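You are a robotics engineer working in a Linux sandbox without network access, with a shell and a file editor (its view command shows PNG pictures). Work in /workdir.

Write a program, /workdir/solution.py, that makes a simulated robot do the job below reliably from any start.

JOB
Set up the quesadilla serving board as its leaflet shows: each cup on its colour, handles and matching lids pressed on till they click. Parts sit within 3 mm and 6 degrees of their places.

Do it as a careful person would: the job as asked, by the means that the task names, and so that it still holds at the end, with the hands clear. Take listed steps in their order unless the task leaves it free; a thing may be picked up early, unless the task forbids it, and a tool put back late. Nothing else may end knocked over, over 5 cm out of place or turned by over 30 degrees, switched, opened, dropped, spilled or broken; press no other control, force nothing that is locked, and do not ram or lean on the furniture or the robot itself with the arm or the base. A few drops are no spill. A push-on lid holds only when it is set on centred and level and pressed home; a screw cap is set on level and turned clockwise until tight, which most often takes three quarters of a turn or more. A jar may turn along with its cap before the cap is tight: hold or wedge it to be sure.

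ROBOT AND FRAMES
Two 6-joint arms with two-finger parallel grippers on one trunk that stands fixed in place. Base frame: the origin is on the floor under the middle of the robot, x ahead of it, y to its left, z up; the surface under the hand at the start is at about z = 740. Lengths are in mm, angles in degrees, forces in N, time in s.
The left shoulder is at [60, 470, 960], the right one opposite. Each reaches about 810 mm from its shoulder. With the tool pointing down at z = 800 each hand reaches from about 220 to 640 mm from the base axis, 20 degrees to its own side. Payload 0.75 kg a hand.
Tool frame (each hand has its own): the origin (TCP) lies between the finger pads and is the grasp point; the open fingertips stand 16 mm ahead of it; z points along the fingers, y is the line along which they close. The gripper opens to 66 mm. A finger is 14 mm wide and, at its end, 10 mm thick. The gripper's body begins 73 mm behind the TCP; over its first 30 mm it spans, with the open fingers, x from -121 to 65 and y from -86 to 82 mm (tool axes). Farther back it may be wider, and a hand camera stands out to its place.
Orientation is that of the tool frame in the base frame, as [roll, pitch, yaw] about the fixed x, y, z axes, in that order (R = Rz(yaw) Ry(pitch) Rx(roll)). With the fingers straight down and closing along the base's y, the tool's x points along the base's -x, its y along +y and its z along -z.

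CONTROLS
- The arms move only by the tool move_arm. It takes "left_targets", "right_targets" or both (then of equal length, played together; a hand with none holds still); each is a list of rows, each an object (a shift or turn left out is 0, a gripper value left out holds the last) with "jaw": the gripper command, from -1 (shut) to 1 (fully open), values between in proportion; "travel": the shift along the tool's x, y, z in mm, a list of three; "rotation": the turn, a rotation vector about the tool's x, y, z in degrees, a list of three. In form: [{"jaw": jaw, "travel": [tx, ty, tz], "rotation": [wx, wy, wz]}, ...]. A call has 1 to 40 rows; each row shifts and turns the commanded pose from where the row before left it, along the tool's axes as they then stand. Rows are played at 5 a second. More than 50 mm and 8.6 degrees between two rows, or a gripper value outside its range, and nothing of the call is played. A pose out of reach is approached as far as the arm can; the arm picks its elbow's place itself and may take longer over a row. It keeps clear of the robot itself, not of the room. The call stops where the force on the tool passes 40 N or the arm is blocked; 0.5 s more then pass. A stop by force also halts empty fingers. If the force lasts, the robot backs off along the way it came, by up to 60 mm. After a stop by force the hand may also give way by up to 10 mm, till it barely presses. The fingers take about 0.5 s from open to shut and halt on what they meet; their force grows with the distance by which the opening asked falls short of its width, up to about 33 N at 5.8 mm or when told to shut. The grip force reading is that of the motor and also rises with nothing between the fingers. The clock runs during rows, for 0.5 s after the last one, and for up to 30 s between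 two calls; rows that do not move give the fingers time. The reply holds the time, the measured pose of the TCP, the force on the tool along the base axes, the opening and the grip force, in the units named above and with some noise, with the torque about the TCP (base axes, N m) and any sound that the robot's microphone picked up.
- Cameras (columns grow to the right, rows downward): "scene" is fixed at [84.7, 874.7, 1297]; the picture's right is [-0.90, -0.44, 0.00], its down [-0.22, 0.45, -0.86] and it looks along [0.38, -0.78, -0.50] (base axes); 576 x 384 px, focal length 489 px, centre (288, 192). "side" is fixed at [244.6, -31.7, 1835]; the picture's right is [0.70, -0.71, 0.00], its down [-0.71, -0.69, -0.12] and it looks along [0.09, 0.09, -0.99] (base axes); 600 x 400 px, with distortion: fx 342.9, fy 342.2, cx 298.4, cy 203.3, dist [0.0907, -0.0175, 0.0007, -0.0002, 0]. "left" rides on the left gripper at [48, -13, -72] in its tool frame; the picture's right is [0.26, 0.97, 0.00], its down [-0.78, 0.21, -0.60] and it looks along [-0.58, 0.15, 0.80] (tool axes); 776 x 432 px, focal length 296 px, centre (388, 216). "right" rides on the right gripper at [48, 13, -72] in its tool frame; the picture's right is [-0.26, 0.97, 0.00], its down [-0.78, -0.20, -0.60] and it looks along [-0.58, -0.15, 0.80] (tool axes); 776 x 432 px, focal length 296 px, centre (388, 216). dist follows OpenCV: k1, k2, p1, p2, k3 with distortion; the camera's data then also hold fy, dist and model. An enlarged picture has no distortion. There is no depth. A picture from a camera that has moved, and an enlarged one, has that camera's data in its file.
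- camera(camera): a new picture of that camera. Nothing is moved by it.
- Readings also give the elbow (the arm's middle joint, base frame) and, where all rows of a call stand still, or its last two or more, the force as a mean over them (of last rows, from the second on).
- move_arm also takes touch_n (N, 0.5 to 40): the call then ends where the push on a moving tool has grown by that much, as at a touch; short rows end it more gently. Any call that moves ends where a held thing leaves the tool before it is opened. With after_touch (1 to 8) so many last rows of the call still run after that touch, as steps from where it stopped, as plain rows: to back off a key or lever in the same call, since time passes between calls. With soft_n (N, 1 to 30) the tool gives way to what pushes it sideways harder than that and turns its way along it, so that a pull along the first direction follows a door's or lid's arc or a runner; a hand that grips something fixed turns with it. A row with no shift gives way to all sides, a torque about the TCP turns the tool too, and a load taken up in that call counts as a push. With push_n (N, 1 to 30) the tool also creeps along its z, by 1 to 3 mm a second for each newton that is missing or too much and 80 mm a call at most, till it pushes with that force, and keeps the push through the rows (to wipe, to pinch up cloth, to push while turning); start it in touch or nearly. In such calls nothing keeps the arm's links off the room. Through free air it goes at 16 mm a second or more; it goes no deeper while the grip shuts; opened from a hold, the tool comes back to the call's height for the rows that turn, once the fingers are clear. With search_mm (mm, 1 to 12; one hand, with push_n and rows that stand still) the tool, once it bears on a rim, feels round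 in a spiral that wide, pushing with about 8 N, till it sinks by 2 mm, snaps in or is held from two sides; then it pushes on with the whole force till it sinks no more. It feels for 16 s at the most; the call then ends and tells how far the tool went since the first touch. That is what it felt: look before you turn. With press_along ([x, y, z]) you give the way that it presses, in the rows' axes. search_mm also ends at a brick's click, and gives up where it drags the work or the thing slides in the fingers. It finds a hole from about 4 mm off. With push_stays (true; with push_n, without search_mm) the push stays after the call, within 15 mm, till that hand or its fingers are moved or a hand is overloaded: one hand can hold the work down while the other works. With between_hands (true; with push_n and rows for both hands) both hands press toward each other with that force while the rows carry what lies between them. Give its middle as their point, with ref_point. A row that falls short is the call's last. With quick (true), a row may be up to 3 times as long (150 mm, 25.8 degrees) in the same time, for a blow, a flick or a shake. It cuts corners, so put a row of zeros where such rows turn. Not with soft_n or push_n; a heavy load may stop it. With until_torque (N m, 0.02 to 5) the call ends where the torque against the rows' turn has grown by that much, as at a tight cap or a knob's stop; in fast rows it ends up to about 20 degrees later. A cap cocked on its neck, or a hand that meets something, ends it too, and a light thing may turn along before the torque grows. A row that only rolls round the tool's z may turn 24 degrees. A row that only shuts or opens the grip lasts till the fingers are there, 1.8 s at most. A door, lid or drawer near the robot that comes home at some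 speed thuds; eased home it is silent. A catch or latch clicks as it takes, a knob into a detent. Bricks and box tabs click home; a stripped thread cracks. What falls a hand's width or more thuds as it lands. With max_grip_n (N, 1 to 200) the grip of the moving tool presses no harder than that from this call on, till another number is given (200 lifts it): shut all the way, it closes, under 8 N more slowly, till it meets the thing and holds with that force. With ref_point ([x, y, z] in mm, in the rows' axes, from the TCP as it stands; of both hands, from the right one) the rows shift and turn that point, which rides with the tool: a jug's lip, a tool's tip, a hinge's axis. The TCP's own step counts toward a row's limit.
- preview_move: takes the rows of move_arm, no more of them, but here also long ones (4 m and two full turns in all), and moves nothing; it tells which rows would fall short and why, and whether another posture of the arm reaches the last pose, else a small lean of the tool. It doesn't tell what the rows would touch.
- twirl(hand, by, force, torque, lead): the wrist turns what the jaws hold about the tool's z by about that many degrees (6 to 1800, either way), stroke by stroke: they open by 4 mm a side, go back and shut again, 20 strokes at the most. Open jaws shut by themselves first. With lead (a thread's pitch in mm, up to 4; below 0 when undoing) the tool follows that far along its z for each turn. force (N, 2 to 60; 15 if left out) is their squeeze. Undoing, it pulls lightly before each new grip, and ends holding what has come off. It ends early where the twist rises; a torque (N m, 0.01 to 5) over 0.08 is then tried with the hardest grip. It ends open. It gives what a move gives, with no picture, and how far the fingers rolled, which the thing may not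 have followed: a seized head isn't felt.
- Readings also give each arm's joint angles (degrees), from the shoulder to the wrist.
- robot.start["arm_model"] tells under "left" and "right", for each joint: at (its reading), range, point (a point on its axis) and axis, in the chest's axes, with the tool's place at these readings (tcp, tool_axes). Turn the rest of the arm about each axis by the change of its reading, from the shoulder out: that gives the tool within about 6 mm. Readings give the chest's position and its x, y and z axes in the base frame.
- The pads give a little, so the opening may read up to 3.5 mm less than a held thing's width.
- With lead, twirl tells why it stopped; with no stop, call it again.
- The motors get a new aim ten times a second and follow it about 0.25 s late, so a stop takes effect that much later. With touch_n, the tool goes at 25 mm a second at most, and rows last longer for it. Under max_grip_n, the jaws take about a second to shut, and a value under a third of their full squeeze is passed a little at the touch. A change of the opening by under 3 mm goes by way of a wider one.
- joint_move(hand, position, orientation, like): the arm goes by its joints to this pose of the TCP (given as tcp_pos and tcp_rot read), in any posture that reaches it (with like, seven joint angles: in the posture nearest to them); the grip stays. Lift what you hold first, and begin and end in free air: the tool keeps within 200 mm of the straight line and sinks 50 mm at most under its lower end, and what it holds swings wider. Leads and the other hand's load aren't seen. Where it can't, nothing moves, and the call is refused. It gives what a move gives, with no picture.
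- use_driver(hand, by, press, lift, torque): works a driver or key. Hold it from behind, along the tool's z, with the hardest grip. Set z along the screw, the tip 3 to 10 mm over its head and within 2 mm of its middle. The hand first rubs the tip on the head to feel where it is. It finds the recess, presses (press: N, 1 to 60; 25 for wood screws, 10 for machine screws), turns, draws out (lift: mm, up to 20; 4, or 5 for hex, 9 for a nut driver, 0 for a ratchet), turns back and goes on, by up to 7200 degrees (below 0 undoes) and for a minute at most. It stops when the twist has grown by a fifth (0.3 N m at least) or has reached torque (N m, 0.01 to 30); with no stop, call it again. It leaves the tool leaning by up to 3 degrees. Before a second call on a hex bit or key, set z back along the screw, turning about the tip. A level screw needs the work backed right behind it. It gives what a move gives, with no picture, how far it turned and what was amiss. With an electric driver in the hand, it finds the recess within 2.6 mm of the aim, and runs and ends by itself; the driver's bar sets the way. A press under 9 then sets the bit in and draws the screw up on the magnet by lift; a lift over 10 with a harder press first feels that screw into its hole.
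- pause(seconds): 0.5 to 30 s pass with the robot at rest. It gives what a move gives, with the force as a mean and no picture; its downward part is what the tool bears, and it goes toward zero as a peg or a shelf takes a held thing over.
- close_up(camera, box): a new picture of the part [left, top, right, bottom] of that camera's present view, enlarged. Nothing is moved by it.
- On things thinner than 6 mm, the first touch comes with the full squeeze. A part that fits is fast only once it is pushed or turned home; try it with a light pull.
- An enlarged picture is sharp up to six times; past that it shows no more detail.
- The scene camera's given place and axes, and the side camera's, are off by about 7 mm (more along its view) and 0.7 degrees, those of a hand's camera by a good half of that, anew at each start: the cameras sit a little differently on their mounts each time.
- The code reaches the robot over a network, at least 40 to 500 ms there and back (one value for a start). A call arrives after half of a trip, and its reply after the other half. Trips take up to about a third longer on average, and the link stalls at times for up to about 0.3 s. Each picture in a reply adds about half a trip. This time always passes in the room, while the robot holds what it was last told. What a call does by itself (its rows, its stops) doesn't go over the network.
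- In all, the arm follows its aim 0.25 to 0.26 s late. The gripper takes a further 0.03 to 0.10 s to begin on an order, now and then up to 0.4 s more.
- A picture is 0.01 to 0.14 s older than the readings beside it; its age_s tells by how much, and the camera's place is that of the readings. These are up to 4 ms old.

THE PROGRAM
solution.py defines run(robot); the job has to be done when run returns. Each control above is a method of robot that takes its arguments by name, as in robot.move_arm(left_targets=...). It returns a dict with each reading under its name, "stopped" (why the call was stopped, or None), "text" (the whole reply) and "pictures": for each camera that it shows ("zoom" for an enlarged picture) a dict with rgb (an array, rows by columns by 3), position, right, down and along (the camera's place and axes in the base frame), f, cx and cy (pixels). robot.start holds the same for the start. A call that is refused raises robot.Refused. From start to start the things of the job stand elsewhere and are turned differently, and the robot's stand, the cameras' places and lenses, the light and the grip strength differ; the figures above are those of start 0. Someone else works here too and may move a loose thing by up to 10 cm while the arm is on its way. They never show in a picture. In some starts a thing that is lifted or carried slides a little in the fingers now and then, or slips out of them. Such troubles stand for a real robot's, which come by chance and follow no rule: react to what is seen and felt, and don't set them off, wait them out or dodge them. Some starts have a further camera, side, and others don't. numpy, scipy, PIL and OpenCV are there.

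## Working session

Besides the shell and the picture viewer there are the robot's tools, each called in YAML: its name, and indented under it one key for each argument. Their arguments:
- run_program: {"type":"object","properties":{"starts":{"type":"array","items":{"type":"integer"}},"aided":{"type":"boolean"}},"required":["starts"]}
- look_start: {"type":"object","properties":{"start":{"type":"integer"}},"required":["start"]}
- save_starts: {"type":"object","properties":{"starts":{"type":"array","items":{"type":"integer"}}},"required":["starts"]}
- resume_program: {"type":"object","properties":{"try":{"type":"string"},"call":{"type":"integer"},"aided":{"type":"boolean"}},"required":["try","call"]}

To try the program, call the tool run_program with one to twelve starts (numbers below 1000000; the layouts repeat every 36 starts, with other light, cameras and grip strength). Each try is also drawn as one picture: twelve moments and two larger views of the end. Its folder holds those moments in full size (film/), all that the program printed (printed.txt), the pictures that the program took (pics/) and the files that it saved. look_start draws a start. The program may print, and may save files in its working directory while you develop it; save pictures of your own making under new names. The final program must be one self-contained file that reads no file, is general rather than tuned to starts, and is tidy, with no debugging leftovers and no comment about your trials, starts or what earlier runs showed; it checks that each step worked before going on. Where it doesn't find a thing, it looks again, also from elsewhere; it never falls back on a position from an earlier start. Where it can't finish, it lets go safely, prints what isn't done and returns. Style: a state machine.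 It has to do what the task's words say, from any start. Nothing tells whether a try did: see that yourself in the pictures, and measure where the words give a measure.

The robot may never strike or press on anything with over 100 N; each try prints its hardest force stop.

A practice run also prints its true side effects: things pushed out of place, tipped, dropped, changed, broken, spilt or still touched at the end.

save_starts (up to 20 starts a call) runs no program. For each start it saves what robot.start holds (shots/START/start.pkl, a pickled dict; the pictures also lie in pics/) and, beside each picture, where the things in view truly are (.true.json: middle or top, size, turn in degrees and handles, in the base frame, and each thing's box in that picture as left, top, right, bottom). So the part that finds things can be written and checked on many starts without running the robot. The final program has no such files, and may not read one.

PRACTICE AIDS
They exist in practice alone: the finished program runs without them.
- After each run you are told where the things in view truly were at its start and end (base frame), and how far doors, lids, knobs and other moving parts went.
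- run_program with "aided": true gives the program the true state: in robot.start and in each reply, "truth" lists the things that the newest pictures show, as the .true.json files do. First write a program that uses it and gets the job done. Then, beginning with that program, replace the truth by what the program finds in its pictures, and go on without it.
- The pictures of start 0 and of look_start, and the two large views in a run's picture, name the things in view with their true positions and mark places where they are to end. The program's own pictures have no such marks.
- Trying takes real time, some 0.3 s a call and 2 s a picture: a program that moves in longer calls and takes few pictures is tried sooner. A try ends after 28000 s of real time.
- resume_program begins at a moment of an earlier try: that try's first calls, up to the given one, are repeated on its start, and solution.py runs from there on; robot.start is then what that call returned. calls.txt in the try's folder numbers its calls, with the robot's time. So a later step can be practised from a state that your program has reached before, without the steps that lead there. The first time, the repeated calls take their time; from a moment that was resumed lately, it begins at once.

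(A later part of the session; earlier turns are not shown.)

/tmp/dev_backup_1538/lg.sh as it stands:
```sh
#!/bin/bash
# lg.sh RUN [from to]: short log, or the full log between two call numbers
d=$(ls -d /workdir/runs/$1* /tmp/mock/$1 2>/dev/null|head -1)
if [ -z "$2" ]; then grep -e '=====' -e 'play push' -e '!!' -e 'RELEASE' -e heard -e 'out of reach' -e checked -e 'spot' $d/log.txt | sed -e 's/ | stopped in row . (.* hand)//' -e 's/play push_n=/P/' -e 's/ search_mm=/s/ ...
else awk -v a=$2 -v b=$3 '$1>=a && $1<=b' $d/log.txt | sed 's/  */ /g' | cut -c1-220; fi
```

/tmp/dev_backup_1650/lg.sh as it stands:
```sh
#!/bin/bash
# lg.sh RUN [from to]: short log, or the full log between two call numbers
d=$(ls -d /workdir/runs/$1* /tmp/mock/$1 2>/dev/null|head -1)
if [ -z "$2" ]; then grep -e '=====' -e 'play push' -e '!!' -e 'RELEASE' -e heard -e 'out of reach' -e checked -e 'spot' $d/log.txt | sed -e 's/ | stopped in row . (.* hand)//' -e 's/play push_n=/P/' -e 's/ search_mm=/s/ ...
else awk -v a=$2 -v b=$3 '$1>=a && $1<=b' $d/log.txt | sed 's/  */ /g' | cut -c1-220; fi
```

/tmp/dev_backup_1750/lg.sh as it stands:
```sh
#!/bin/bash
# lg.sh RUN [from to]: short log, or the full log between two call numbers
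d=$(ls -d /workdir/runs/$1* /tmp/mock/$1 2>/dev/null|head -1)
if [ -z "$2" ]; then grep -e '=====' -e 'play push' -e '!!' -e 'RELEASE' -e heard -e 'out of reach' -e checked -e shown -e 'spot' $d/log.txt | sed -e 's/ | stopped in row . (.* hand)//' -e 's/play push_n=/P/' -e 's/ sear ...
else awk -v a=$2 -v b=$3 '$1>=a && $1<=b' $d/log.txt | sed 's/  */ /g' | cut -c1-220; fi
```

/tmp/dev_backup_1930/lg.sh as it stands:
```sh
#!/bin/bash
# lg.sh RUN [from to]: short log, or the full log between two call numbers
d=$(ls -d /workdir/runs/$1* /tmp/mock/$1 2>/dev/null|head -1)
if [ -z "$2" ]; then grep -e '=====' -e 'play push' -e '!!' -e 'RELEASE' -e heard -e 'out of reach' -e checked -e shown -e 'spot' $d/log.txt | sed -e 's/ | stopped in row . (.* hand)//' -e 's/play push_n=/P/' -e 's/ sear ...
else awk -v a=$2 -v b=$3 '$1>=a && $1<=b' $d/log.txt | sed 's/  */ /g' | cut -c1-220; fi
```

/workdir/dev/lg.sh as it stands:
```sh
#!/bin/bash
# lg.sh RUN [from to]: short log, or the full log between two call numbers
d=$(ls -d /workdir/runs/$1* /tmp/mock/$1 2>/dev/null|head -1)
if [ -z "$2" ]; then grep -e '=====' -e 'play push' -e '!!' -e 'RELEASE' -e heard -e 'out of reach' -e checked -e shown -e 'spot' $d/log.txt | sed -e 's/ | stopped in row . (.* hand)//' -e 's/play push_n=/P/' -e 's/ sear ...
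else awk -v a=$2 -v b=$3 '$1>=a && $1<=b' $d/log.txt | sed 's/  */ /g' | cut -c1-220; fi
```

run_program:
  starts: [80,81,82,83,84,85,86,87,88,89,90,91]
  aided: true

```text
start 80: the program ran to its end; ended at 1733 s after 799 calls; force stops 0; side effects: none; picture: runs/024_start80/film.png
truly, at the start (base frame, mm): serving board middle [424.0, 83.0, 757.0], turned -88.0 degrees; divider middle [448.0, 414.0, 769.0], turned -91.0 degrees; divider middle [447.0, 384.0, 769.0], turned -91.0 degrees; divider middle [447.0, 354.0, 769.0], turned -91.0 degrees; divider middle [447.0, 324.0, 769.0], turned -91.0 degrees; divider middle [446.0, 294.0, 769.0], turned -91.0 degrees; dip spoon middle [367.0, 405.0, 786.0], turned -91.0 degrees; dip spoon middle [367.0, 355.0, 786.0], turned -91.0 degrees; dip spoon middle [367.0, 305.0, 786.0], turned -91.0 degrees; toasted quesadilla middle [598.0, 438.0, 766.0], turned 93.0 degrees; toasted quesadilla middle [685.0, 321.0, 766.0], turned -12.0 degrees; toasted quesadilla middle [600.0, 318.0, 770.0], turned -90.0 degrees; toasted quesadilla middle [600.0, 284.0, 770.0], turned -90.0 degrees; salsa cup middle [502.0, -141.0, 757.0], turned -126.0 degrees; sour cream cup middle [654.0, 78.0, 757.0], turned 120.0 degrees; guacamole cup middle [373.0, -135.0, 757.0], turned 174.0 degrees
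truly, at the end (base frame, mm): serving board middle [426.0, 84.0, 757.0], turned -89.0 degrees; divider middle [425.0, 79.0, 775.0], turned -89.0 degrees; divider middle [425.0, 109.0, 775.0], turned -89.0 degrees; divider middle [425.0, 137.0, 775.0], turned -89.0 degrees; divider middle [424.0, 166.0, 775.0], turned -89.0 degrees; divider middle [423.0, 196.0, 775.0], turned -89.0 degrees; dip spoon middle [429.0, -21.0, 790.0], turned -88.0 degrees; dip spoon middle [491.0, -20.0, 790.0], turned -89.0 degrees; dip spoon middle [365.0, -22.0, 790.0], turned -88.0 degrees; toasted quesadilla middle [425.0, 94.0, 790.0], turned 91.0 degrees; toasted quesadilla middle [424.0, 181.0, 790.0], turned -89.0 degrees; toasted quesadilla middle [424.0, 123.0, 790.0], turned -89.0 degrees; toasted quesadilla middle [423.0, 152.0, 790.0], turned -89.0 degrees; salsa cup middle [364.0, 29.0, 772.0], turned -109.0 degrees; sour cream cup middle [427.0, 31.0, 772.0], turned 166.0 degrees; guacamole cup middle [490.0, 32.0, 772.0], turned -140.0 degrees
77 INSERT: the handle did not click
185 INSERT: the divider does not go down into its place
302 APPROACH: the red cup is not where it was
546 INSERT: the spoon does not go down into its place
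600 ALIGN: the spoon seems to have moved in the fingers
799 799 calls 1852

start 81: the program ran to its end; ended at 1711 s after 822 calls; force stops 0; side effects: none; picture: runs/024_start81/film.png
truly, at the start (base frame, mm): serving board middle [425.0, 54.0, 757.0], turned -90.0 degrees; divider middle [424.0, 418.0, 769.0], turned -91.0 degrees; divider middle [423.0, 388.0, 769.0], turned -91.0 degrees; divider middle [423.0, 358.0, 769.0], turned -91.0 degrees; divider middle [423.0, 328.0, 769.0], turned -91.0 degrees; divider middle [422.0, 298.0, 769.0], turned -91.0 degrees; dip spoon middle [344.0, 409.0, 786.0], turned -91.0 degrees; dip spoon middle [343.0, 359.0, 786.0], turned -91.0 degrees; dip spoon middle [342.0, 309.0, 786.0], turned -91.0 degrees; toasted quesadilla middle [504.0, 329.0, 766.0], turned 176.0 degrees; toasted quesadilla middle [664.0, 73.0, 766.0], turned 102.0 degrees; toasted quesadilla middle [616.0, 294.0, 770.0], turned -95.0 degrees; toasted quesadilla middle [614.0, 260.0, 770.0], turned -95.0 degrees; salsa cup middle [474.0, -155.0, 757.0], turned 87.0 degrees; sour cream cup middle [723.0, -178.0, 757.0], turned 117.0 degrees; guacamole cup middle [393.0, -208.0, 757.0], turned 129.0 degrees
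truly, at the end (base frame, mm): serving board middle [425.0, 53.0, 757.0], turned -90.0 degrees; divider middle [425.0, 78.0, 775.0], turned -90.0 degrees; divider middle [425.0, 107.0, 775.0], turned -90.0 degrees; divider middle [425.0, 136.0, 775.0], turned -90.0 degrees; divider middle [424.0, 165.0, 775.0], turned -90.0 degrees; divider middle [425.0, 49.0, 775.0], turned -90.0 degrees; dip spoon middle [488.0, -52.0, 790.0], turned -91.0 degrees; dip spoon middle [362.0, -52.0, 790.0], turned -90.0 degrees; dip spoon middle [425.0, -52.0, 790.0], turned -89.0 degrees; toasted quesadilla middle [424.0, 64.0, 790.0], turned -90.0 degrees; toasted quesadilla middle [425.0, 151.0, 790.0], turned 90.0 degrees; toasted quesadilla middle [424.0, 93.0, 790.0], turned -90.0 degrees; toasted quesadilla middle [425.0, 122.0, 790.0], turned -90.0 degrees; salsa cup middle [362.0, 0.0, 772.0], turned 101.0 degrees; sour cream cup middle [425.0, -1.0, 772.0], turned 61.0 degrees; guacamole cup middle [488.0, 0.0, 772.0], turned 67.0 degrees
309 INSERT: the white cup does not go down into its place
822 822 calls 1771

start 82: the program ran to its end; ended at 1941 s after 868 calls; force stops 0; side effects: none; picture: runs/024_start82/film.png
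truly, at the start (base frame, mm): serving board middle [399.0, -68.0, 757.0], turned -90.0 degrees; divider middle [383.0, 246.0, 769.0], turned -94.0 degrees; divider middle [381.0, 216.0, 769.0], turned -94.0 degrees; divider middle [379.0, 186.0, 769.0], turned -94.0 degrees; divider middle [377.0, 156.0, 769.0], turned -94.0 degrees; divider middle [375.0, 126.0, 769.0], turned -94.0 degrees; dip spoon middle [303.0, 241.0, 786.0], turned -94.0 degrees; dip spoon middle [299.0, 191.0, 786.0], turned -94.0 degrees; dip spoon middle [296.0, 141.0, 786.0], turned -94.0 degrees; toasted quesadilla middle [534.0, 286.0, 766.0], turned 97.0 degrees; toasted quesadilla middle [589.0, 178.0, 770.0], turned -88.0 degrees; toasted quesadilla middle [590.0, 144.0, 770.0], turned -88.0 degrees; toasted quesadilla middle [591.0, 110.0, 770.0], turned -88.0 degrees; salsa cup middle [385.0, -282.0, 757.0], turned 98.0 degrees; sour cream cup middle [677.0, -366.0, 757.0], turned 177.0 degrees; guacamole cup middle [301.0, -335.0, 757.0], turned -107.0 degrees
truly, at the end (base frame, mm): serving board middle [400.0, -68.0, 757.0], turned -90.0 degrees; divider middle [400.0, -72.0, 775.0], turned 90.0 degrees; divider middle [400.0, -43.0, 775.0], turned 90.0 degrees; divider middle [400.0, -14.0, 775.0], turned 90.0 degrees; divider middle [400.0, 15.0, 775.0], turned -90.0 degrees; divider middle [400.0, 44.0, 775.0], turned -90.0 degrees; dip spoon middle [338.0, -173.0, 790.0], turned -89.0 degrees; dip spoon middle [401.0, -173.0, 790.0], turned -92.0 degrees; dip spoon middle [463.0, -173.0, 790.0], turned -90.0 degrees; toasted quesadilla middle [400.0, -58.0, 790.0], turned -90.0 degrees; toasted quesadilla middle [398.0, -29.0, 790.0], turned -90.0 degrees; toasted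 quesadilla middle [399.0, 0.0, 790.0], turned -90.0 degrees; toasted quesadilla middle [398.0, 29.0, 790.0], turned -90.0 degrees; salsa cup middle [338.0, -121.0, 772.0], turned 98.0 degrees; sour cream cup middle [400.0, -122.0, 772.0], turned -47.0 degrees; guacamole cup middle [463.0, -121.0, 772.0], turned -109.0 degrees
227 ALIGN: the board is not where it was
259 INSERT: the divider does not go down into its place
552 INSERT: the spoon does not go down into its place
619 INSERT: the spoon seems to have moved in the fingers
868 868 calls 1950

start 83: the program ran to its end; ended at 1469 s after 701 calls; force stops 0; side effects: none; picture: runs/024_start83/film.png
truly, at the start (base frame, mm): serving board middle [379.0, 26.0, 757.0], turned -92.0 degrees; divider middle [393.0, 347.0, 769.0], turned -89.0 degrees; divider middle [394.0, 317.0, 769.0], turned -89.0 degrees; divider middle [394.0, 287.0, 769.0], turned -89.0 degrees; divider middle [395.0, 257.0, 769.0], turned -89.0 degrees; divider middle [395.0, 227.0, 769.0], turned -89.0 degrees; dip spoon middle [314.0, 335.0, 786.0], turned -89.0 degrees; dip spoon middle [314.0, 285.0, 786.0], turned -89.0 degrees; dip spoon middle [315.0, 235.0, 786.0], turned -89.0 degrees; toasted quesadilla middle [590.0, 129.0, 766.0], turned 163.0 degrees; toasted quesadilla middle [544.0, 139.0, 766.0], turned -2.0 degrees; toasted quesadilla middle [477.0, 312.0, 766.0], turned -175.0 degrees; toasted quesadilla middle [641.0, 280.0, 766.0], turned -7.0 degrees; salsa cup middle [681.0, -189.0, 757.0], turned -114.0 degrees; sour cream cup middle [562.0, -254.0, 757.0], turned -4.0 degrees; guacamole cup middle [321.0, -221.0, 757.0], turned -166.0 degrees
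truly, at the end (base frame, mm): serving board middle [378.0, 25.0, 757.0], turned -92.0 degrees; divider middle [380.0, 49.0, 775.0], turned -92.0 degrees; divider middle [381.0, 78.0, 775.0], turned -92.0 degrees; divider middle [382.0, 108.0, 775.0], turned -92.0 degrees; divider middle [381.0, 137.0, 775.0], turned -92.0 degrees; divider middle [379.0, 21.0, 775.0], turned -92.0 degrees; dip spoon middle [438.0, -83.0, 790.0], turned -91.0 degrees; dip spoon middle [312.0, -79.0, 790.0], turned -92.0 degrees; dip spoon middle [375.0, -81.0, 790.0], turned -92.0 degrees; toasted quesadilla middle [381.0, 121.0, 790.0], turned 89.0 degrees; toasted quesadilla middle [379.0, 64.0, 790.0], turned 88.0 degrees; toasted quesadilla middle [377.0, 36.0, 790.0], turned -92.0 degrees; toasted quesadilla middle [379.0, 92.0, 790.0], turned 88.0 degrees; salsa cup middle [314.0, -26.0, 772.0], turned -159.0 degrees; sour cream cup middle [377.0, -28.0, 772.0], turned 9.0 degrees; guacamole cup middle [321.0, -221.0, 757.0], turned -166.0 degrees
700 Not done: a green cup is not in its place.
700 Not done: a green lid is not in its place.
701 701 calls 1505

start 84: the program ran to its end; ended at 1950 s after 879 calls; force stops 0; side effects: none; picture: runs/024_start84/film.png
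truly, at the start (base frame, mm): serving board middle [388.0, -94.0, 757.0], turned -90.0 degrees; divider middle [429.0, 242.0, 769.0], turned -107.0 degrees; divider middle [420.0, 213.0, 769.0], turned -107.0 degrees; divider middle [412.0, 184.0, 769.0], turned -107.0 degrees; divider middle [403.0, 156.0, 769.0], turned -107.0 degrees; divider middle [395.0, 127.0, 769.0], turned -107.0 degrees; dip spoon middle [349.0, 255.0, 786.0], turned -107.0 degrees; dip spoon middle [335.0, 207.0, 786.0], turned -107.0 degrees; dip spoon middle [321.0, 159.0, 786.0], turned -107.0 degrees; toasted quesadilla middle [685.0, 161.0, 766.0], turned -11.0 degrees; toasted quesadilla middle [550.0, 202.0, 770.0], turned -90.0 degrees; toasted quesadilla middle [625.0, -70.0, 766.0], turned -172.0 degrees; toasted quesadilla middle [550.0, 134.0, 770.0], turned -90.0 degrees; salsa cup middle [418.0, -302.0, 757.0], turned 90.0 degrees; sour cream cup middle [525.0, -307.0, 757.0], turned 88.0 degrees; guacamole cup middle [309.0, -297.0, 757.0], turned 88.0 degrees
truly, at the end (base frame, mm): serving board middle [388.0, -94.0, 757.0], turned -90.0 degrees; divider middle [388.0, -99.0, 775.0], turned 90.0 degrees; divider middle [387.0, -69.0, 775.0], turned 90.0 degrees; divider middle [387.0, -41.0, 775.0], turned 90.0 degrees; divider middle [387.0, -12.0, 775.0], turned 90.0 degrees; divider middle [387.0, 17.0, 775.0], turned -90.0 degrees; dip spoon middle [388.0, -200.0, 790.0], turned -90.0 degrees; dip spoon middle [326.0, -199.0, 790.0], turned -90.0 degrees; dip spoon middle [452.0, -199.0, 790.0], turned -89.0 degrees; toasted quesadilla middle [386.0, 4.0, 790.0], turned 90.0 degrees; toasted quesadilla middle [386.0, -84.0, 790.0], turned 90.0 degrees;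 toasted quesadilla middle [387.0, -25.0, 790.0], turned 90.0 degrees; toasted quesadilla middle [387.0, -55.0, 790.0], turned -89.0 degrees; salsa cup middle [326.0, -148.0, 772.0], turned 76.0 degrees; sour cream cup middle [389.0, -148.0, 772.0], turned 117.0 degrees; guacamole cup middle [450.0, -148.0, 772.0], turned 73.0 degrees
718 ALIGN: something holds up the quesadilla
879 879 calls 1890

start 85: the program ran to its end; ended at 1556 s after 751 calls; force stops 0; side effects: none; picture: runs/024_start85/film.png
truly, at the start (base frame, mm): serving board middle [392.0, 23.0, 757.0], turned -86.0 degrees; divider middle [386.0, 369.0, 769.0], turned -89.0 degrees; divider middle [387.0, 339.0, 769.0], turned -89.0 degrees; divider middle [387.0, 309.0, 769.0], turned -89.0 degrees; divider middle [388.0, 279.0, 769.0], turned -89.0 degrees; divider middle [389.0, 249.0, 769.0], turned -89.0 degrees; dip spoon middle [306.0, 357.0, 786.0], turned -89.0 degrees; dip spoon middle [307.0, 308.0, 786.0], turned -89.0 degrees; dip spoon middle [308.0, 258.0, 786.0], turned -89.0 degrees; toasted quesadilla middle [539.0, 336.0, 770.0], turned -80.0 degrees; toasted quesadilla middle [664.0, 303.0, 766.0], turned -174.0 degrees; toasted quesadilla middle [551.0, 269.0, 770.0], turned -80.0 degrees; toasted quesadilla middle [580.0, 57.0, 766.0], turned -64.0 degrees; salsa cup middle [622.0, -156.0, 757.0], turned -18.0 degrees; sour cream cup middle [423.0, -237.0, 757.0], turned -130.0 degrees; guacamole cup middle [317.0, -221.0, 757.0], turned 101.0 degrees
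truly, at the end (base frame, mm): serving board middle [392.0, 23.0, 757.0], turned -86.0 degrees; divider middle [385.0, 134.0, 775.0], turned -86.0 degrees; divider middle [387.0, 105.0, 775.0], turned -86.0 degrees; divider middle [391.0, 48.0, 775.0], turned -86.0 degrees; divider middle [389.0, 77.0, 775.0], turned -86.0 degrees; divider middle [392.0, 19.0, 775.0], turned -86.0 degrees; dip spoon middle [461.0, -77.0, 790.0], turned -86.0 degrees; dip spoon middle [336.0, -85.0, 790.0], turned -86.0 degrees; dip spoon middle [399.0, -82.0, 790.0], turned -87.0 degrees; toasted quesadilla middle [391.0, 34.0, 790.0], turned -86.0 degrees; toasted quesadilla middle [387.0, 91.0, 790.0], turned -87.0 degrees; toasted quesadilla middle [389.0, 63.0, 790.0], turned -86.0 degrees; toasted quesadilla middle [384.0, 120.0, 790.0], turned -86.0 degrees; salsa cup middle [332.0, -34.0, 772.0], turned -44.0 degrees; sour cream cup middle [395.0, -30.0, 772.0], turned -66.0 degrees; guacamole cup middle [459.0, -26.0, 772.0], turned 29.0 degrees
72 INSERT: the handle did not click
460 INSERT: the spoon does not go down into its place
751 751 calls 1607

start 86: the program ran to its end; ended at 2048 s after 892 calls; force stops 0; side effects: none; picture: runs/024_start86/film.png
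truly, at the start (base frame, mm): serving board middle [396.0, 14.0, 757.0], turned 94.0 degrees; divider middle [373.0, 336.0, 769.0], turned -86.0 degrees; divider middle [375.0, 307.0, 769.0], turned -86.0 degrees; divider middle [377.0, 277.0, 769.0], turned -86.0 degrees; divider middle [379.0, 247.0, 769.0], turned -86.0 degrees; divider middle [382.0, 217.0, 769.0], turned -86.0 degrees; dip spoon middle [294.0, 321.0, 786.0], turned -86.0 degrees; dip spoon middle [297.0, 271.0, 786.0], turned -86.0 degrees; dip spoon middle [301.0, 221.0, 786.0], turned -86.0 degrees; toasted quesadilla middle [581.0, 306.0, 770.0], turned -86.0 degrees; toasted quesadilla middle [584.0, 272.0, 770.0], turned -86.0 degrees; toasted quesadilla middle [518.0, 372.0, 766.0], turned -78.0 degrees; toasted quesadilla middle [589.0, 205.0, 770.0], turned -86.0 degrees; salsa cup middle [406.0, -203.0, 757.0], turned 82.0 degrees; sour cream cup middle [526.0, -267.0, 757.0], turned 162.0 degrees; guacamole cup middle [316.0, -218.0, 757.0], turned 101.0 degrees
truly, at the end (base frame, mm): serving board middle [394.0, 9.0, 757.0], turned 94.0 degrees; divider middle [401.0, -102.0, 775.0], turned 94.0 degrees; divider middle [399.0, -74.0, 775.0], turned 94.0 degrees; divider middle [398.0, -45.0, 775.0], turned 94.0 degrees; divider middle [396.0, -15.0, 775.0], turned 94.0 degrees; divider middle [394.0, 14.0, 775.0], turned -86.0 degrees; dip spoon middle [325.0, 110.0, 790.0], turned -86.0 degrees; dip spoon middle [388.0, 114.0, 790.0], turned -86.0 degrees; dip spoon middle [451.0, 118.0, 790.0], turned -86.0 degrees; toasted quesadilla middle [398.0, -58.0, 790.0], turned 94.0 degrees; toasted quesadilla middle [397.0, -29.0, 790.0], turned -86.0 degrees; toasted quesadilla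 middle [400.0, -88.0, 790.0], turned 94.0 degrees; toasted quesadilla middle [395.0, -2.0, 790.0], turned -87.0 degrees; salsa cup middle [454.0, 68.0, 772.0], turned 10.0 degrees; sour cream cup middle [391.0, 64.0, 772.0], turned 151.0 degrees; guacamole cup middle [329.0, 60.0, 772.0], turned 42.0 degrees
315 ALIGN: the right arm did not get there: stopped in row 7 (right hand): the held thing left the tool; the commanded pose is now the measured one
403 CHOOSE: no way found to bring a green lid to its place
406 CHOOSE: no way found to bring a green lid to its place
407 CHOOSE: no way found to bring a green lid to its place
408 CHOOSE: no way found to bring a green lid to its place
409 CHOOSE: no way found to bring a green lid to its place
410 CHOOSE: no way found to bring a green lid to its place
411 CHOOSE: no way found to bring a green lid to its place
412 CHOOSE: no way found to bring a green lid to its place
759 INSERT: the quesadilla does not go down into its place
891 Not done: a green lid is not in its place.
892 892 calls 1956

start 87: the program did not end by itself; ended at 151 s after 71 calls; force stops 0; side effects: s handle1 is still touched; picture: runs/024_start87/film.png
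truly, at the start (base frame, mm): serving board middle [404.0, 29.0, 757.0], turned -89.0 degrees; divider middle [392.0, 348.0, 769.0], turned -94.0 degrees; divider middle [390.0, 318.0, 769.0], turned -94.0 degrees; divider middle [388.0, 288.0, 769.0], turned -94.0 degrees; divider middle [386.0, 258.0, 769.0], turned -94.0 degrees; divider middle [384.0, 228.0, 769.0], turned -94.0 degrees; dip spoon middle [312.0, 343.0, 786.0], turned -94.0 degrees; dip spoon middle [308.0, 294.0, 786.0], turned -94.0 degrees; dip spoon middle [305.0, 244.0, 786.0], turned -94.0 degrees; toasted quesadilla middle [643.0, 83.0, 766.0], turned 179.0 degrees; toasted quesadilla middle [529.0, 323.0, 770.0], turned -85.0 degrees; toasted quesadilla middle [664.0, 256.0, 766.0], turned 172.0 degrees; toasted quesadilla middle [611.0, 174.0, 766.0], turned 85.0 degrees; salsa cup middle [607.0, -124.0, 757.0], turned 6.0 degrees; sour cream cup middle [475.0, -190.0, 757.0], turned -129.0 degrees; guacamole cup middle [380.0, -347.0, 757.0], turned -103.0 degrees
truly, at the end (base frame, mm): serving board middle [404.0, 29.0, 757.0], turned -89.0 degrees; divider middle [392.0, 348.0, 769.0], turned -94.0 degrees; divider middle [390.0, 318.0, 769.0], turned -94.0 degrees; divider middle [388.0, 288.0, 769.0], turned -94.0 degrees; divider middle [386.0, 258.0, 769.0], turned -94.0 degrees; divider middle [384.0, 228.0, 769.0], turned -94.0 degrees; dip spoon middle [312.0, 343.0, 786.0], turned -94.0 degrees; dip spoon middle [308.0, 294.0, 786.0], turned -94.0 degrees; dip spoon middle [305.0, 244.0, 786.0], turned -94.0 degrees; toasted quesadilla middle [643.0, 83.0, 766.0], turned 179.0 degrees; toasted quesadilla middle [529.0, 323.0, 770.0], turned -85.0 degrees; toasted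 quesadilla middle [664.0, 256.0, 766.0], turned 172.0 degrees; toasted quesadilla middle [611.0, 174.0, 766.0], turned 85.0 degrees; salsa cup middle [607.0, -124.0, 757.0], turned 6.0 degrees; sour cream cup middle [475.0, -190.0, 757.0], turned -129.0 degrees; guacamole cup middle [380.0, -347.0, 757.0], turned -103.0 degrees

start 88: the program ran to its end; ended at 1429 s after 738 calls; force stops 0; side effects: none; picture: runs/024_start88/film.png
truly, at the start (base frame, mm): serving board middle [387.0, 12.0, 757.0], turned -88.0 degrees; divider middle [382.0, 328.0, 769.0], turned -98.0 degrees; divider middle [378.0, 298.0, 769.0], turned -98.0 degrees; divider middle [374.0, 268.0, 769.0], turned -98.0 degrees; divider middle [370.0, 239.0, 769.0], turned -98.0 degrees; divider middle [366.0, 209.0, 769.0], turned -98.0 degrees; dip spoon middle [301.0, 329.0, 786.0], turned -98.0 degrees; dip spoon middle [295.0, 279.0, 786.0], turned -98.0 degrees; dip spoon middle [288.0, 229.0, 786.0], turned -98.0 degrees; toasted quesadilla middle [550.0, 336.0, 770.0], turned -90.0 degrees; toasted quesadilla middle [459.0, 337.0, 766.0], turned 176.0 degrees; toasted quesadilla middle [672.0, 329.0, 766.0], turned 68.0 degrees; toasted quesadilla middle [550.0, 234.0, 770.0], turned -90.0 degrees; salsa cup middle [404.0, -234.0, 757.0], turned 86.0 degrees; sour cream cup middle [505.0, -374.0, 757.0], turned -100.0 degrees; guacamole cup middle [315.0, -214.0, 757.0], turned 16.0 degrees
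truly, at the end (base frame, mm): serving board middle [387.0, 13.0, 757.0], turned -88.0 degrees; divider middle [387.0, 37.0, 775.0], turned -88.0 degrees; divider middle [386.0, 66.0, 775.0], turned -88.0 degrees; divider middle [385.0, 95.0, 775.0], turned -88.0 degrees; divider middle [384.0, 124.0, 775.0], turned -88.0 degrees; divider middle [388.0, 8.0, 775.0], turned -88.0 degrees; dip spoon middle [455.0, -90.0, 790.0], turned -89.0 degrees; dip spoon middle [391.0, -92.0, 790.0], turned -87.0 degrees; dip spoon middle [328.0, -95.0, 790.0], turned -88.0 degrees; toasted quesadilla middle [386.0, 23.0, 790.0], turned -88.0 degrees; toasted quesadilla middle [385.0, 52.0, 790.0], turned -88.0 degrees; toasted quesadilla middle [382.0, 111.0, 790.0], turned 92.0 degrees; toasted quesadilla middle [384.0, 81.0, 790.0], turned -87.0 degrees; salsa cup middle [327.0, -43.0, 772.0], turned 117.0 degrees; sour cream cup middle [389.0, -40.0, 772.0], turned -38.0 degrees; guacamole cup middle [452.0, -38.0, 772.0], turned -57.0 degrees
501 INSERT: the spoon seems to have moved in the fingers
738 738 calls 1478

start 89: the program ran to its end; ended at 1348 s after 688 calls; force stops 0; side effects: none; picture: runs/024_start89/film.png
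truly, at the start (base frame, mm): serving board middle [376.0, 32.0, 757.0], turned -88.0 degrees; divider middle [391.0, 361.0, 769.0], turned -84.0 degrees; divider middle [394.0, 331.0, 769.0], turned -84.0 degrees; divider middle [397.0, 301.0, 769.0], turned -84.0 degrees; divider middle [400.0, 271.0, 769.0], turned -84.0 degrees; divider middle [403.0, 241.0, 769.0], turned -84.0 degrees; dip spoon middle [312.0, 343.0, 786.0], turned -84.0 degrees; dip spoon middle [317.0, 293.0, 786.0], turned -84.0 degrees; dip spoon middle [323.0, 243.0, 786.0], turned -84.0 degrees; toasted quesadilla middle [525.0, 342.0, 770.0], turned -94.0 degrees; toasted quesadilla middle [658.0, 328.0, 766.0], turned -151.0 degrees; toasted quesadilla middle [521.0, 274.0, 770.0], turned -94.0 degrees; toasted quesadilla middle [582.0, 71.0, 766.0], turned -174.0 degrees; salsa cup middle [594.0, -353.0, 757.0], turned -109.0 degrees; sour cream cup middle [435.0, -218.0, 757.0], turned 6.0 degrees; guacamole cup middle [509.0, -301.0, 757.0], turned -124.0 degrees
truly, at the end (base frame, mm): serving board middle [376.0, 33.0, 757.0], turned -88.0 degrees; divider middle [372.0, 145.0, 775.0], turned -88.0 degrees; divider middle [376.0, 28.0, 775.0], turned -88.0 degrees; divider middle [374.0, 58.0, 775.0], turned -88.0 degrees; divider middle [374.0, 87.0, 775.0], turned -88.0 degrees; divider middle [373.0, 115.0, 775.0], turned -88.0 degrees; dip spoon middle [443.0, -70.0, 790.0], turned -88.0 degrees; dip spoon middle [317.0, -75.0, 790.0], turned -87.0 degrees; dip spoon middle [380.0, -73.0, 790.0], turned -88.0 degrees; toasted quesadilla middle [376.0, 45.0, 790.0], turned -88.0 degrees; toasted quesadilla middle [374.0, 101.0, 790.0], turned -88.0 degrees; toasted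 quesadilla middle [375.0, 72.0, 790.0], turned -88.0 degrees; toasted quesadilla middle [373.0, 129.0, 790.0], turned 93.0 degrees; salsa cup middle [314.0, -23.0, 772.0], turned -32.0 degrees; sour cream cup middle [378.0, -20.0, 772.0], turned -23.0 degrees; guacamole cup middle [441.0, -18.0, 772.0], turned -47.0 degrees
688 688 calls 1428

start 90: the program ran to its end; ended at 2587 s after 1215 calls; force stops 0; side effects: none; picture: runs/024_start90/film.png
truly, at the start (base frame, mm): serving board middle [389.0, -28.0, 757.0], turned -89.0 degrees; divider middle [397.0, 292.0, 769.0], turned -91.0 degrees; divider middle [397.0, 262.0, 769.0], turned -91.0 degrees; divider middle [396.0, 232.0, 769.0], turned -91.0 degrees; divider middle [396.0, 202.0, 769.0], turned -91.0 degrees; divider middle [395.0, 172.0, 769.0], turned -91.0 degrees; dip spoon middle [317.0, 283.0, 786.0], turned -91.0 degrees; dip spoon middle [316.0, 233.0, 786.0], turned -91.0 degrees; dip spoon middle [316.0, 183.0, 786.0], turned -91.0 degrees; toasted quesadilla middle [646.0, 179.0, 766.0], turned 175.0 degrees; toasted quesadilla middle [558.0, 90.0, 766.0], turned 13.0 degrees; toasted quesadilla middle [563.0, 228.0, 770.0], turned -87.0 degrees; toasted quesadilla middle [618.0, -92.0, 766.0], turned 17.0 degrees; salsa cup middle [367.0, -331.0, 757.0], turned -175.0 degrees; sour cream cup middle [608.0, -428.0, 757.0], turned -23.0 degrees; guacamole cup middle [395.0, -250.0, 757.0], turned 68.0 degrees
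truly, at the end (base frame, mm): serving board middle [389.0, -28.0, 757.0], turned -89.0 degrees; divider middle [389.0, -32.0, 775.0], turned 91.0 degrees; divider middle [388.0, 54.0, 775.0], turned -89.0 degrees; divider middle [386.0, 84.0, 775.0], turned -89.0 degrees; divider middle [387.0, 26.0, 775.0], turned -89.0 degrees; divider middle [388.0, -4.0, 775.0], turned -89.0 degrees; dip spoon middle [391.0, -133.0, 790.0], turned -88.0 degrees; dip spoon middle [328.0, -134.0, 790.0], turned -88.0 degrees; dip spoon middle [454.0, -132.0, 790.0], turned -91.0 degrees; toasted quesadilla middle [387.0, 71.0, 790.0], turned 91.0 degrees; toasted quesadilla middle [389.0, 13.0, 790.0], turned 91.0 degrees; toasted quesadilla middle [389.0, -19.0, 790.0], turned -89.0 degrees; toasted quesadilla middle [388.0, 41.0, 790.0], turned 91.0 degrees; salsa cup middle [328.0, -83.0, 772.0], turned -144.0 degrees; sour cream cup middle [390.0, -81.0, 772.0], turned 22.0 degrees; guacamole cup middle [453.0, -80.0, 772.0], turned 38.0 degrees
220 INSERT: the divider does not go down into its place
245 INSERT: the divider does not go down into its place
587 INSERT: the spoon does not go down into its place
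617 INSERT: the spoon does not go down into its place
645 INSERT: the spoon does not go down into its place
672 INSERT: the spoon does not go down into its place
698 INSERT: the spoon does not go down into its place
725 INSERT: the spoon does not go down into its place
929 GRASP: the hand does not get to the quesadilla
1215 1215 calls 2636

start 91: the program ran to its end; ended at 1901 s after 898 calls; force stops 0; side effects: none; picture: runs/024_start91/film.png
truly, at the start (base frame, mm): serving board middle [434.0, -129.0, 757.0], turned -90.0 degrees; divider middle [447.0, 195.0, 769.0], turned -90.0 degrees; divider middle [447.0, 165.0, 769.0], turned -90.0 degrees; divider middle [447.0, 135.0, 769.0], turned -90.0 degrees; divider middle [447.0, 105.0, 769.0], turned -90.0 degrees; divider middle [447.0, 75.0, 769.0], turned -90.0 degrees; dip spoon middle [367.0, 185.0, 786.0], turned -90.0 degrees; dip spoon middle [367.0, 135.0, 786.0], turned -90.0 degrees; dip spoon middle [367.0, 85.0, 786.0], turned -90.0 degrees; toasted quesadilla middle [606.0, 196.0, 770.0], turned -90.0 degrees; toasted quesadilla middle [520.0, 189.0, 766.0], turned 1.0 degrees; toasted quesadilla middle [317.0, 149.0, 766.0], turned -10.0 degrees; toasted quesadilla middle [628.0, -86.0, 766.0], turned 95.0 degrees; salsa cup middle [667.0, -326.0, 757.0], turned 107.0 degrees; sour cream cup middle [390.0, -419.0, 757.0], turned 18.0 degrees; guacamole cup middle [353.0, -507.0, 757.0], turned 27.0 degrees
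truly, at the end (base frame, mm): serving board middle [432.0, -133.0, 757.0], turned -89.0 degrees; divider middle [431.0, -21.0, 775.0], turned 91.0 degrees; divider middle [444.0, 167.0, 769.0], turned -90.0 degrees; divider middle [444.0, 137.0, 769.0], turned -89.0 degrees; divider middle [445.0, 107.0, 769.0], turned -89.0 degrees; divider middle [431.0, -50.0, 775.0], turned -90.0 degrees; dip spoon middle [370.0, -238.0, 790.0], turned -90.0 degrees; dip spoon middle [434.0, -237.0, 790.0], turned 91.0 degrees; dip spoon middle [497.0, -237.0, 790.0], turned -90.0 degrees; toasted quesadilla middle [432.0, -94.0, 790.0], turned 91.0 degrees; toasted quesadilla middle [430.0, -35.0, 790.0], turned 91.0 degrees; toasted quesadilla middle [431.0, -122.0, 790.0], turned -89.0 degrees; toasted quesadilla middle [431.0, -63.0, 790.0], turned 91.0 degrees; salsa cup middle [370.0, -187.0, 772.0], turned 63.0 degrees; sour cream cup middle [433.0, -186.0, 772.0], turned 35.0 degrees; guacamole cup middle [497.0, -186.0, 772.0], turned 58.0 degrees
231 CHOOSE: no way found to bring a divider to its place
232 CHOOSE: no way found to bring a divider to its place
233 CHOOSE: no way found to bring a divider to its place
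234 CHOOSE: no way found to bring a divider to its place
235 CHOOSE: no way found to bring a divider to its place
236 CHOOSE: no way found to bring a divider to its place
237 CHOOSE: no way found to bring a divider to its place
238 CHOOSE: no way found to bring a divider to its place
239 CHOOSE: no way found to bring a divider to its place
240 CHOOSE: no way found to bring a divider to its place
241 CHOOSE: no way found to bring a divider to its place
242 CHOOSE: no way found to bring a divider to its place
344 INSERT: the red lid did not click
448 INSERT: the spoon does not go down into its place
511 INSERT: the spoon seems to have moved in the fingers
592 GRASP: the hand does not get to the spoon
646 GRASP: the right arm did not get there: stopped in row 6 (right hand): the held thing left the tool; the commanded pose is now the measured one
897 Not done: a divider is not in its place.
897 Not done: a divider is not in its place.
897 Not done: a divider is not in its place.
898 898 calls 1891
```

```bash
cd /workdir/dev; echo 87; tail -8 /workdir/runs/024_start87/log.txt | cut -c1-200; cat /workdir/runs/024_start87/printed.txt | tail -20; tail -4 /workdir/runs/024_start87/calls.txt | cut -c1-400; ls -la --time-style=full-iso /workdir/runs/024_start87 /workdir/runs/024_start88 | cut -c24-; echo 83; bash lg.sh 024_start83 | grep -e spot -e '!!' -e 'cup' | cut -c1-200
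```

```text
87
67 move r 5 [ 465.8 -276.2  828.5] err [-4.5 -2.6 -3.7] 0.6 Fz -3.6 op 13.0 
67 -- ALIGN
68 move r 18 [332.2  69.1 879.4] err [-4.1 -0.3 -2.2] 0.3 Fz 2.2 op 13.0 
69 fit 3 handle sup 0.77 seen 75 share 0.61 d [-0.9 -0.2  0.9  0.1 -0.9  0.3] at [327.3  66.2 834.7]
69 fit 4 handle sup 0.77 seen 76 share 0.62 d [-1.2 -0.0  1.7  0.1 -1.0  0.3] at [326.9  66.0 835.5]
69 fit 5 board sup 0.84 seen 201 share 0.49 d [ 0.7 -0.0 -0.3 -0.0 -0.1  0.0] at [403.9  28.0 763.7]
70 move r 8 [332.7  70.0 816.7] err [-1.8 -3.7 -5.7] 0.7 Fz 0.0 op 13.0 
71 fit 6 handle sup 0.75 seen 75 share 0.61 d [-0.2 -0.3  0.2 -0.2 -0.3  0.5] at [329.6  62.1 769.3]
68 147.6 s move_arm
69 148.0 s camera
70 150.9 s move_arm
71 151.2 s camera
87:

nt     4096 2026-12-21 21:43:38.018320225 +0000 .
nt     4096 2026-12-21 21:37:00.418338081 +0000 ..
nt     1307 1970-01-01 00:00:00.000000000 +0000 calls.txt
nt     4096 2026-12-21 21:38:31.110334008 +0000 dbg
nt     4096 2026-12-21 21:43:34.950320363 +0000 film
nt  1718114 1970-01-01 00:00:00.000000000 +0000 film.png
nt     5110 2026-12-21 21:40:49.558327790 +0000 log.txt
nt     4096 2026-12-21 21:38:34.645417782 +0000 pics
nt        0 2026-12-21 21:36:02.062340701 +0000 printed.txt
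nt 16933220 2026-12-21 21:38:34.746333844 +0000 rec.pkl
nt   108773 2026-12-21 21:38:34.766333844 +0000 snaps.pkl
nt    91830 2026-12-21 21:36:01.538991493 +0000 solution.py

88:

nt     4096 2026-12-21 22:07:51.974254929 +0000 .
nt     4096 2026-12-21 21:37:00.418338081 +0000 ..
nt    15307 1970-01-01 00:00:00.000000000 +0000 calls.txt
nt    12288 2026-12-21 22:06:19.894259064 +0000 dbg
nt     4096 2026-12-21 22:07:51.886254933 +0000 film
nt  1620559 1970-01-01 00:00:00.000000000 +0000 film.png
nt    79202 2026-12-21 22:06:23.902258884 +0000 log.txt
nt    12288 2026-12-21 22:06:18.306259136 +0000 pics
nt       76 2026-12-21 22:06:23.902258884 +0000 printed.txt
nt 78078508 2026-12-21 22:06:23.902258884 +0000 rec.pkl
nt   973188 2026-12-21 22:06:18.358259133 +0000 snaps.pkl
nt    91830 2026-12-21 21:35:59.080446427 +0000 solution.py
83
52 spot rack 0.77(398,285,-89) 0.29(499,283,89) 0.28(607,282,-90) 0.18(622,304,-66) 0.16(610,265,-104)
52 spot handle 0.92(593,-157,42) 0.90(575,10,-1) 0.90(575,10,-1) 0.59(585,-166,42) 0.56(597,-155,42) 0.40(558,11,-1) 0.30(526,13,176)
52 spot red cup 0.72(688,-190,0) 0.70(687,-190,0) 0.61(688,-187,0) 0.58(688,-190,0) 0.36(403,-321,0) 0.29(404,-321,0) 0.28(396,-323,0)
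52 spot white cup 0.66(566,-255,0) 0.31(708,155,0) 0.31(305,-309,0) 0.16(475,-481,0) 0.15(749,301,0) 0.12(318,-479,0) 0.10(562,-490,0)
52 spot green cup 0.40(444,-193,0) 0.39(443,-192,0) 0.27(443,-192,0) 0.25(443,-191,0) 0.23(443,-191,0) 0.06(471,-228,0)
52 spot red lid 0.90(401,-325,0) 0.72(401,-325,0) 0.69(401,-325,0) 0.68(401,-325,0) 0.66(401,-325,0) 0.20(747,-45,0)
52 spot white lid 0.78(305,-311,0) 0.22(328,-495,0) 0.20(732,300,0) 0.18(469,-496,0) 0.15(732,-497,0) 0.13(759,301,0) 0.11(565,-511,0)
52 spot green lid 0.88(454,-206,0) 0.58(455,-207,0) 0.58(455,-209,0) 0.29(447,-180,0) 0.29(454,-206,0) 0.28(474,-217,0)
52 spot quesadilla 0.83(481,311,94) 0.82(549,137,87) 0.81(481,310,94) 0.74(647,279,82) 0.71(596,128,73) 0.66(646,283,85) 0.59(547,123,83)
56 spot green cup 0.28(453,-209,0)
60 spot green cup 0.27(454,-209,0) 0.25(450,-207,0)
250 ===== red cup from [ 688.3 -190.5 739.5] to [ 54.0 -63.0] right cost 3.9 lean 40 open 66
281 checked red cup [-0.3 -0.2 -0.8 -1.5 1.5 45.0] ok TRUE [0.2 0.9 0.2] yaw -65 tilt 0
281 ===== white cup from [ 566.7 -255.1 740.8] to [54.0 0.0] right cost 0.1 lean 8 open 66
309 checked white cup [ -1.0 -0.1 0.1 0.2 -0.5 105.0] ok TRUE [-1.0 -0.1 0.2] yaw -79 tilt 0
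315 spot green cup 0.45(324,-222,0) 0.37(443,-193,0) 0.35(443,-193,0) 0.06(339,-255,0) 0.06(315,-261,0)
319 spot green cup 0.24(455,-194,0) 0.22(455,-195,0)
323 spot green cup 0.30(448,-208,0)
327 spot green cup 
331 spot green cup 0.36(443,-215,0) 0.31(446,-222,0) 0.27(444,-215,0)
335 spot green cup 0.29(464,-223,0) 0.27(464,-223,0) 0.11(474,-211,0)
339 spot green cup 
343 spot green cup 
350 spot green cup 
354 spot green cup 0.16(784,65,0) 0.14(773,85,0)
358 spot green cup 
362 spot green cup 
366 spot green cup 0.07(598,406,0)
370 spot green cup 
374 spot green cup 0.50(324,-221,0) 0.49(324,-222,0) 0.44(446,-185,0) 0.35(449,-185,0)
700 !! Not done: a green cup is not in its place.
700 !! Not done: a green lid is not in its place.
701 !! 701 calls 1505
```

```bash
cd /workdir/dev; echo 86; bash lg.sh 024_start86 | grep -e 'lid' -e '!!' -e cup | cut -c1-200; echo 91;  bash lg.sh 024_start91 | awk '$1<245' | grep -e '=====' -e '!!' -e rack -e checked| cut -c1-200
```

```text
86
52 spot red cup 0.65(415,-201,0) 0.53(415,-201,0) 0.48(415,-201,0) 0.31(605,-360,0) 0.29(601,-360,0) 0.29(601,-360,0) 0.28(601,-360,0)
52 spot white cup 0.90(535,-263,0) 0.37(438,-319,0) 0.22(749,-114,0) 0.17(756,144,0) 0.16(332,-502,0) 0.12(569,-486,0) 0.11(763,-425,0)
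52 spot green cup 0.86(327,-216,0) 0.54(327,-216,0) 0.33(621,41,0) 0.27(617,39,0) 0.17(607,35,0) 0.16(621,41,0) 0.14(622,12,0)
52 spot red lid 0.92(608,-366,0) 0.79(608,-366,0) 0.72(608,-366,0) 0.69(608,-366,0) 0.68(608,-366,0) 0.66(608,-366,0)
52 spot white lid 0.94(439,-322,0) 0.26(573,-506,0) 0.22(337,-495,0) 0.20(479,-494,0) 0.20(747,-226,0) 0.17(753,-94,0) 0.17(562,-507,0)
52 spot green lid 0.86(632,27,0) 0.71(632,27,0) 0.69(632,27,0) 0.67(633,30,0) 0.66(632,27,0) 0.60(632,27,0)
299 ===== green cup from [ 327.8 -216.4 739.6] to [54.0 63.0] right cost 0.7 lean 16 open 66
315 !! ALIGN: the right arm did not get there: stopped in row 7 (right hand): the held thing left the tool; the commanded pose is now the measured one
323 spot green cup 0.86(326,-206,0) 0.63(326,-206,0) 0.29(326,-206,0) 0.07(371,-214,0)
323 ===== green cup from [ 326.0 -206.3 739.3] to [54.0 63.0] right cost 0.7 lean 16 open 66
350 checked green cup [ 0.3 -0.9 0.0 -0.3 0.2 -150.0] ok TRUE [ 1.4 -1.7 0.2] yaw -52 tilt 0
350 ===== white cup from [ 535.8 -263.3 739.5] to [54.0 0.0] right cost 3.1 lean 16 open 66
378 checked white cup [ 0.6 -1.2 0.7 -0.4 0.0 -105.0] ok TRUE [ 1.0 -1.8 0.2] yaw 58 tilt 0
378 ===== red cup from [ 415.6 -201.7 738.5] to [ 54.0 -63.0] right cost 3.9 lean 32 open 66
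403 checked red cup [ 0.7 -1.2 -0.7 -0.3 0.8 -165.0] ok TRUE [ 0.7 -1.0 0.2] yaw -84 tilt 0
403 !! CHOOSE: no way found to bring a green lid to its place
406 !! CHOOSE: no way found to bring a green lid to its place
407 !! CHOOSE: no way found to bring a green lid to its place
408 !! CHOOSE: no way found to bring a green lid to its place
409 !! CHOOSE: no way found to bring a green lid to its place
410 !! CHOOSE: no way found to bring a green lid to its place
411 !! CHOOSE: no way found to bring a green lid to its place
412 !! CHOOSE: no way found to bring a green lid to its place
413 ===== white lid from [ 439.0 -322.2 739.7] to [54.0 0.0] right cost 3.5 lean 24 open 34
440 checked white lid [ 0.4 -0.7 0.4 -0.0 -0.0 -105.0] ok 
440 ===== red lid from [ 608.8 -366.5 739.6] to [ 54.0 -63.0] right cost 4.0 lean 32 open 34
466 checked red lid [ 0.9 -1.3 -0.2 0.0 0.0 -105.0] ok 
759 !! INSERT: the quesadilla does not go down into its place
891 !! Not done: a green lid is not in its place.
892 !! 892 calls 1956
91
52 spot rack 0.33(548,146,91) 0.20(648,142,-86) 0.17(656,123,-89) 0.17(653,87,-134) 0.15(662,103,-120)
59 spot rack 0.31(548,148,90) 0.27(659,149,-89) 0.20(659,124,-90) 0.17(550,125,88) 0.11(670,103,-112)
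59 ===== handle from [ 638.7 -209.1 739.3] to [143.0 0.0] right cost 1.9 lean 24 open 32
85 checked handle [ 0.8 -0.3 0.5 -0.0 0.0 -0.3] ok 
85 ===== handle from [599.7 0.8 740.3] to [-143.0 0.0] right cost 11.6 lean 48 open 46
110 checked handle [ 0.3 -0.0 0.1 0.0 0.0 0.3] ok 
116 spot rack 0.68(448,137,-89) 0.16(326,139,87) 0.14(314,110,113) 0.12(613,51,-141)
116 ===== divider from [447.9 197.6 746.1] to [-112.0 0.0] RELAY left cost 2.9 lean 16 open 18
142 checked divider [-0.2 0.4 -0.0 0.0 0.0 -0.0] - TRUE [ 0.0 -1.0 0.1] yaw 0 tilt 0
142 ===== divider from [436.7 -16.1 752.1] to [-112.0 0.0] right cost 2.6 lean 16 open 18
170 checked divider [-0.2 -0.2 0.7 -0.0 0.0 -0.4] ok TRUE [0.0 0.0 0.1] yaw 0 tilt 0
170 ===== divider from [447.5 76.9 746.0] to [-83.0 0.0] RELAY left cost 5.7 lean 24 open 18
199 checked divider [-0.7 -0.4 -0.7 0.0 -0.0 0.3] - TRUE [ 0.0 -1.0 0.1] yaw 0 tilt 0
199 ===== divider from [434.8 -46.3 751.5] to [-83.0 0.0] right cost 0.3 lean 8 open 18
231 checked divider [-0.2 -0.2 -1.2 0.0 0.0 -0.5] ok TRUE [0.4 0.0 0.1] yaw -1 tilt 0
231 !! CHOOSE: no way found to bring a divider to its place
232 !! CHOOSE: no way found to bring a divider to its place
233 !! CHOOSE: no way found to bring a divider to its place
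234 !! CHOOSE: no way found to bring a divider to its place
235 !! CHOOSE: no way found to bring a divider to its place
236 !! CHOOSE: no way found to bring a divider to its place
237 !! CHOOSE: no way found to bring a divider to its place
238 !! CHOOSE: no way found to bring a divider to its place
239 !! CHOOSE: no way found to bring a divider to its place
240 !! CHOOSE: no way found to bring a divider to its place
241 !! CHOOSE: no way found to bring a divider to its place
242 !! CHOOSE: no way found to bring a divider to its place
243 ===== red cup from [ 671.8 -323.8 739.4] to [ 54.0 -63.0] right cost 1.2 lean 24 open 66
```

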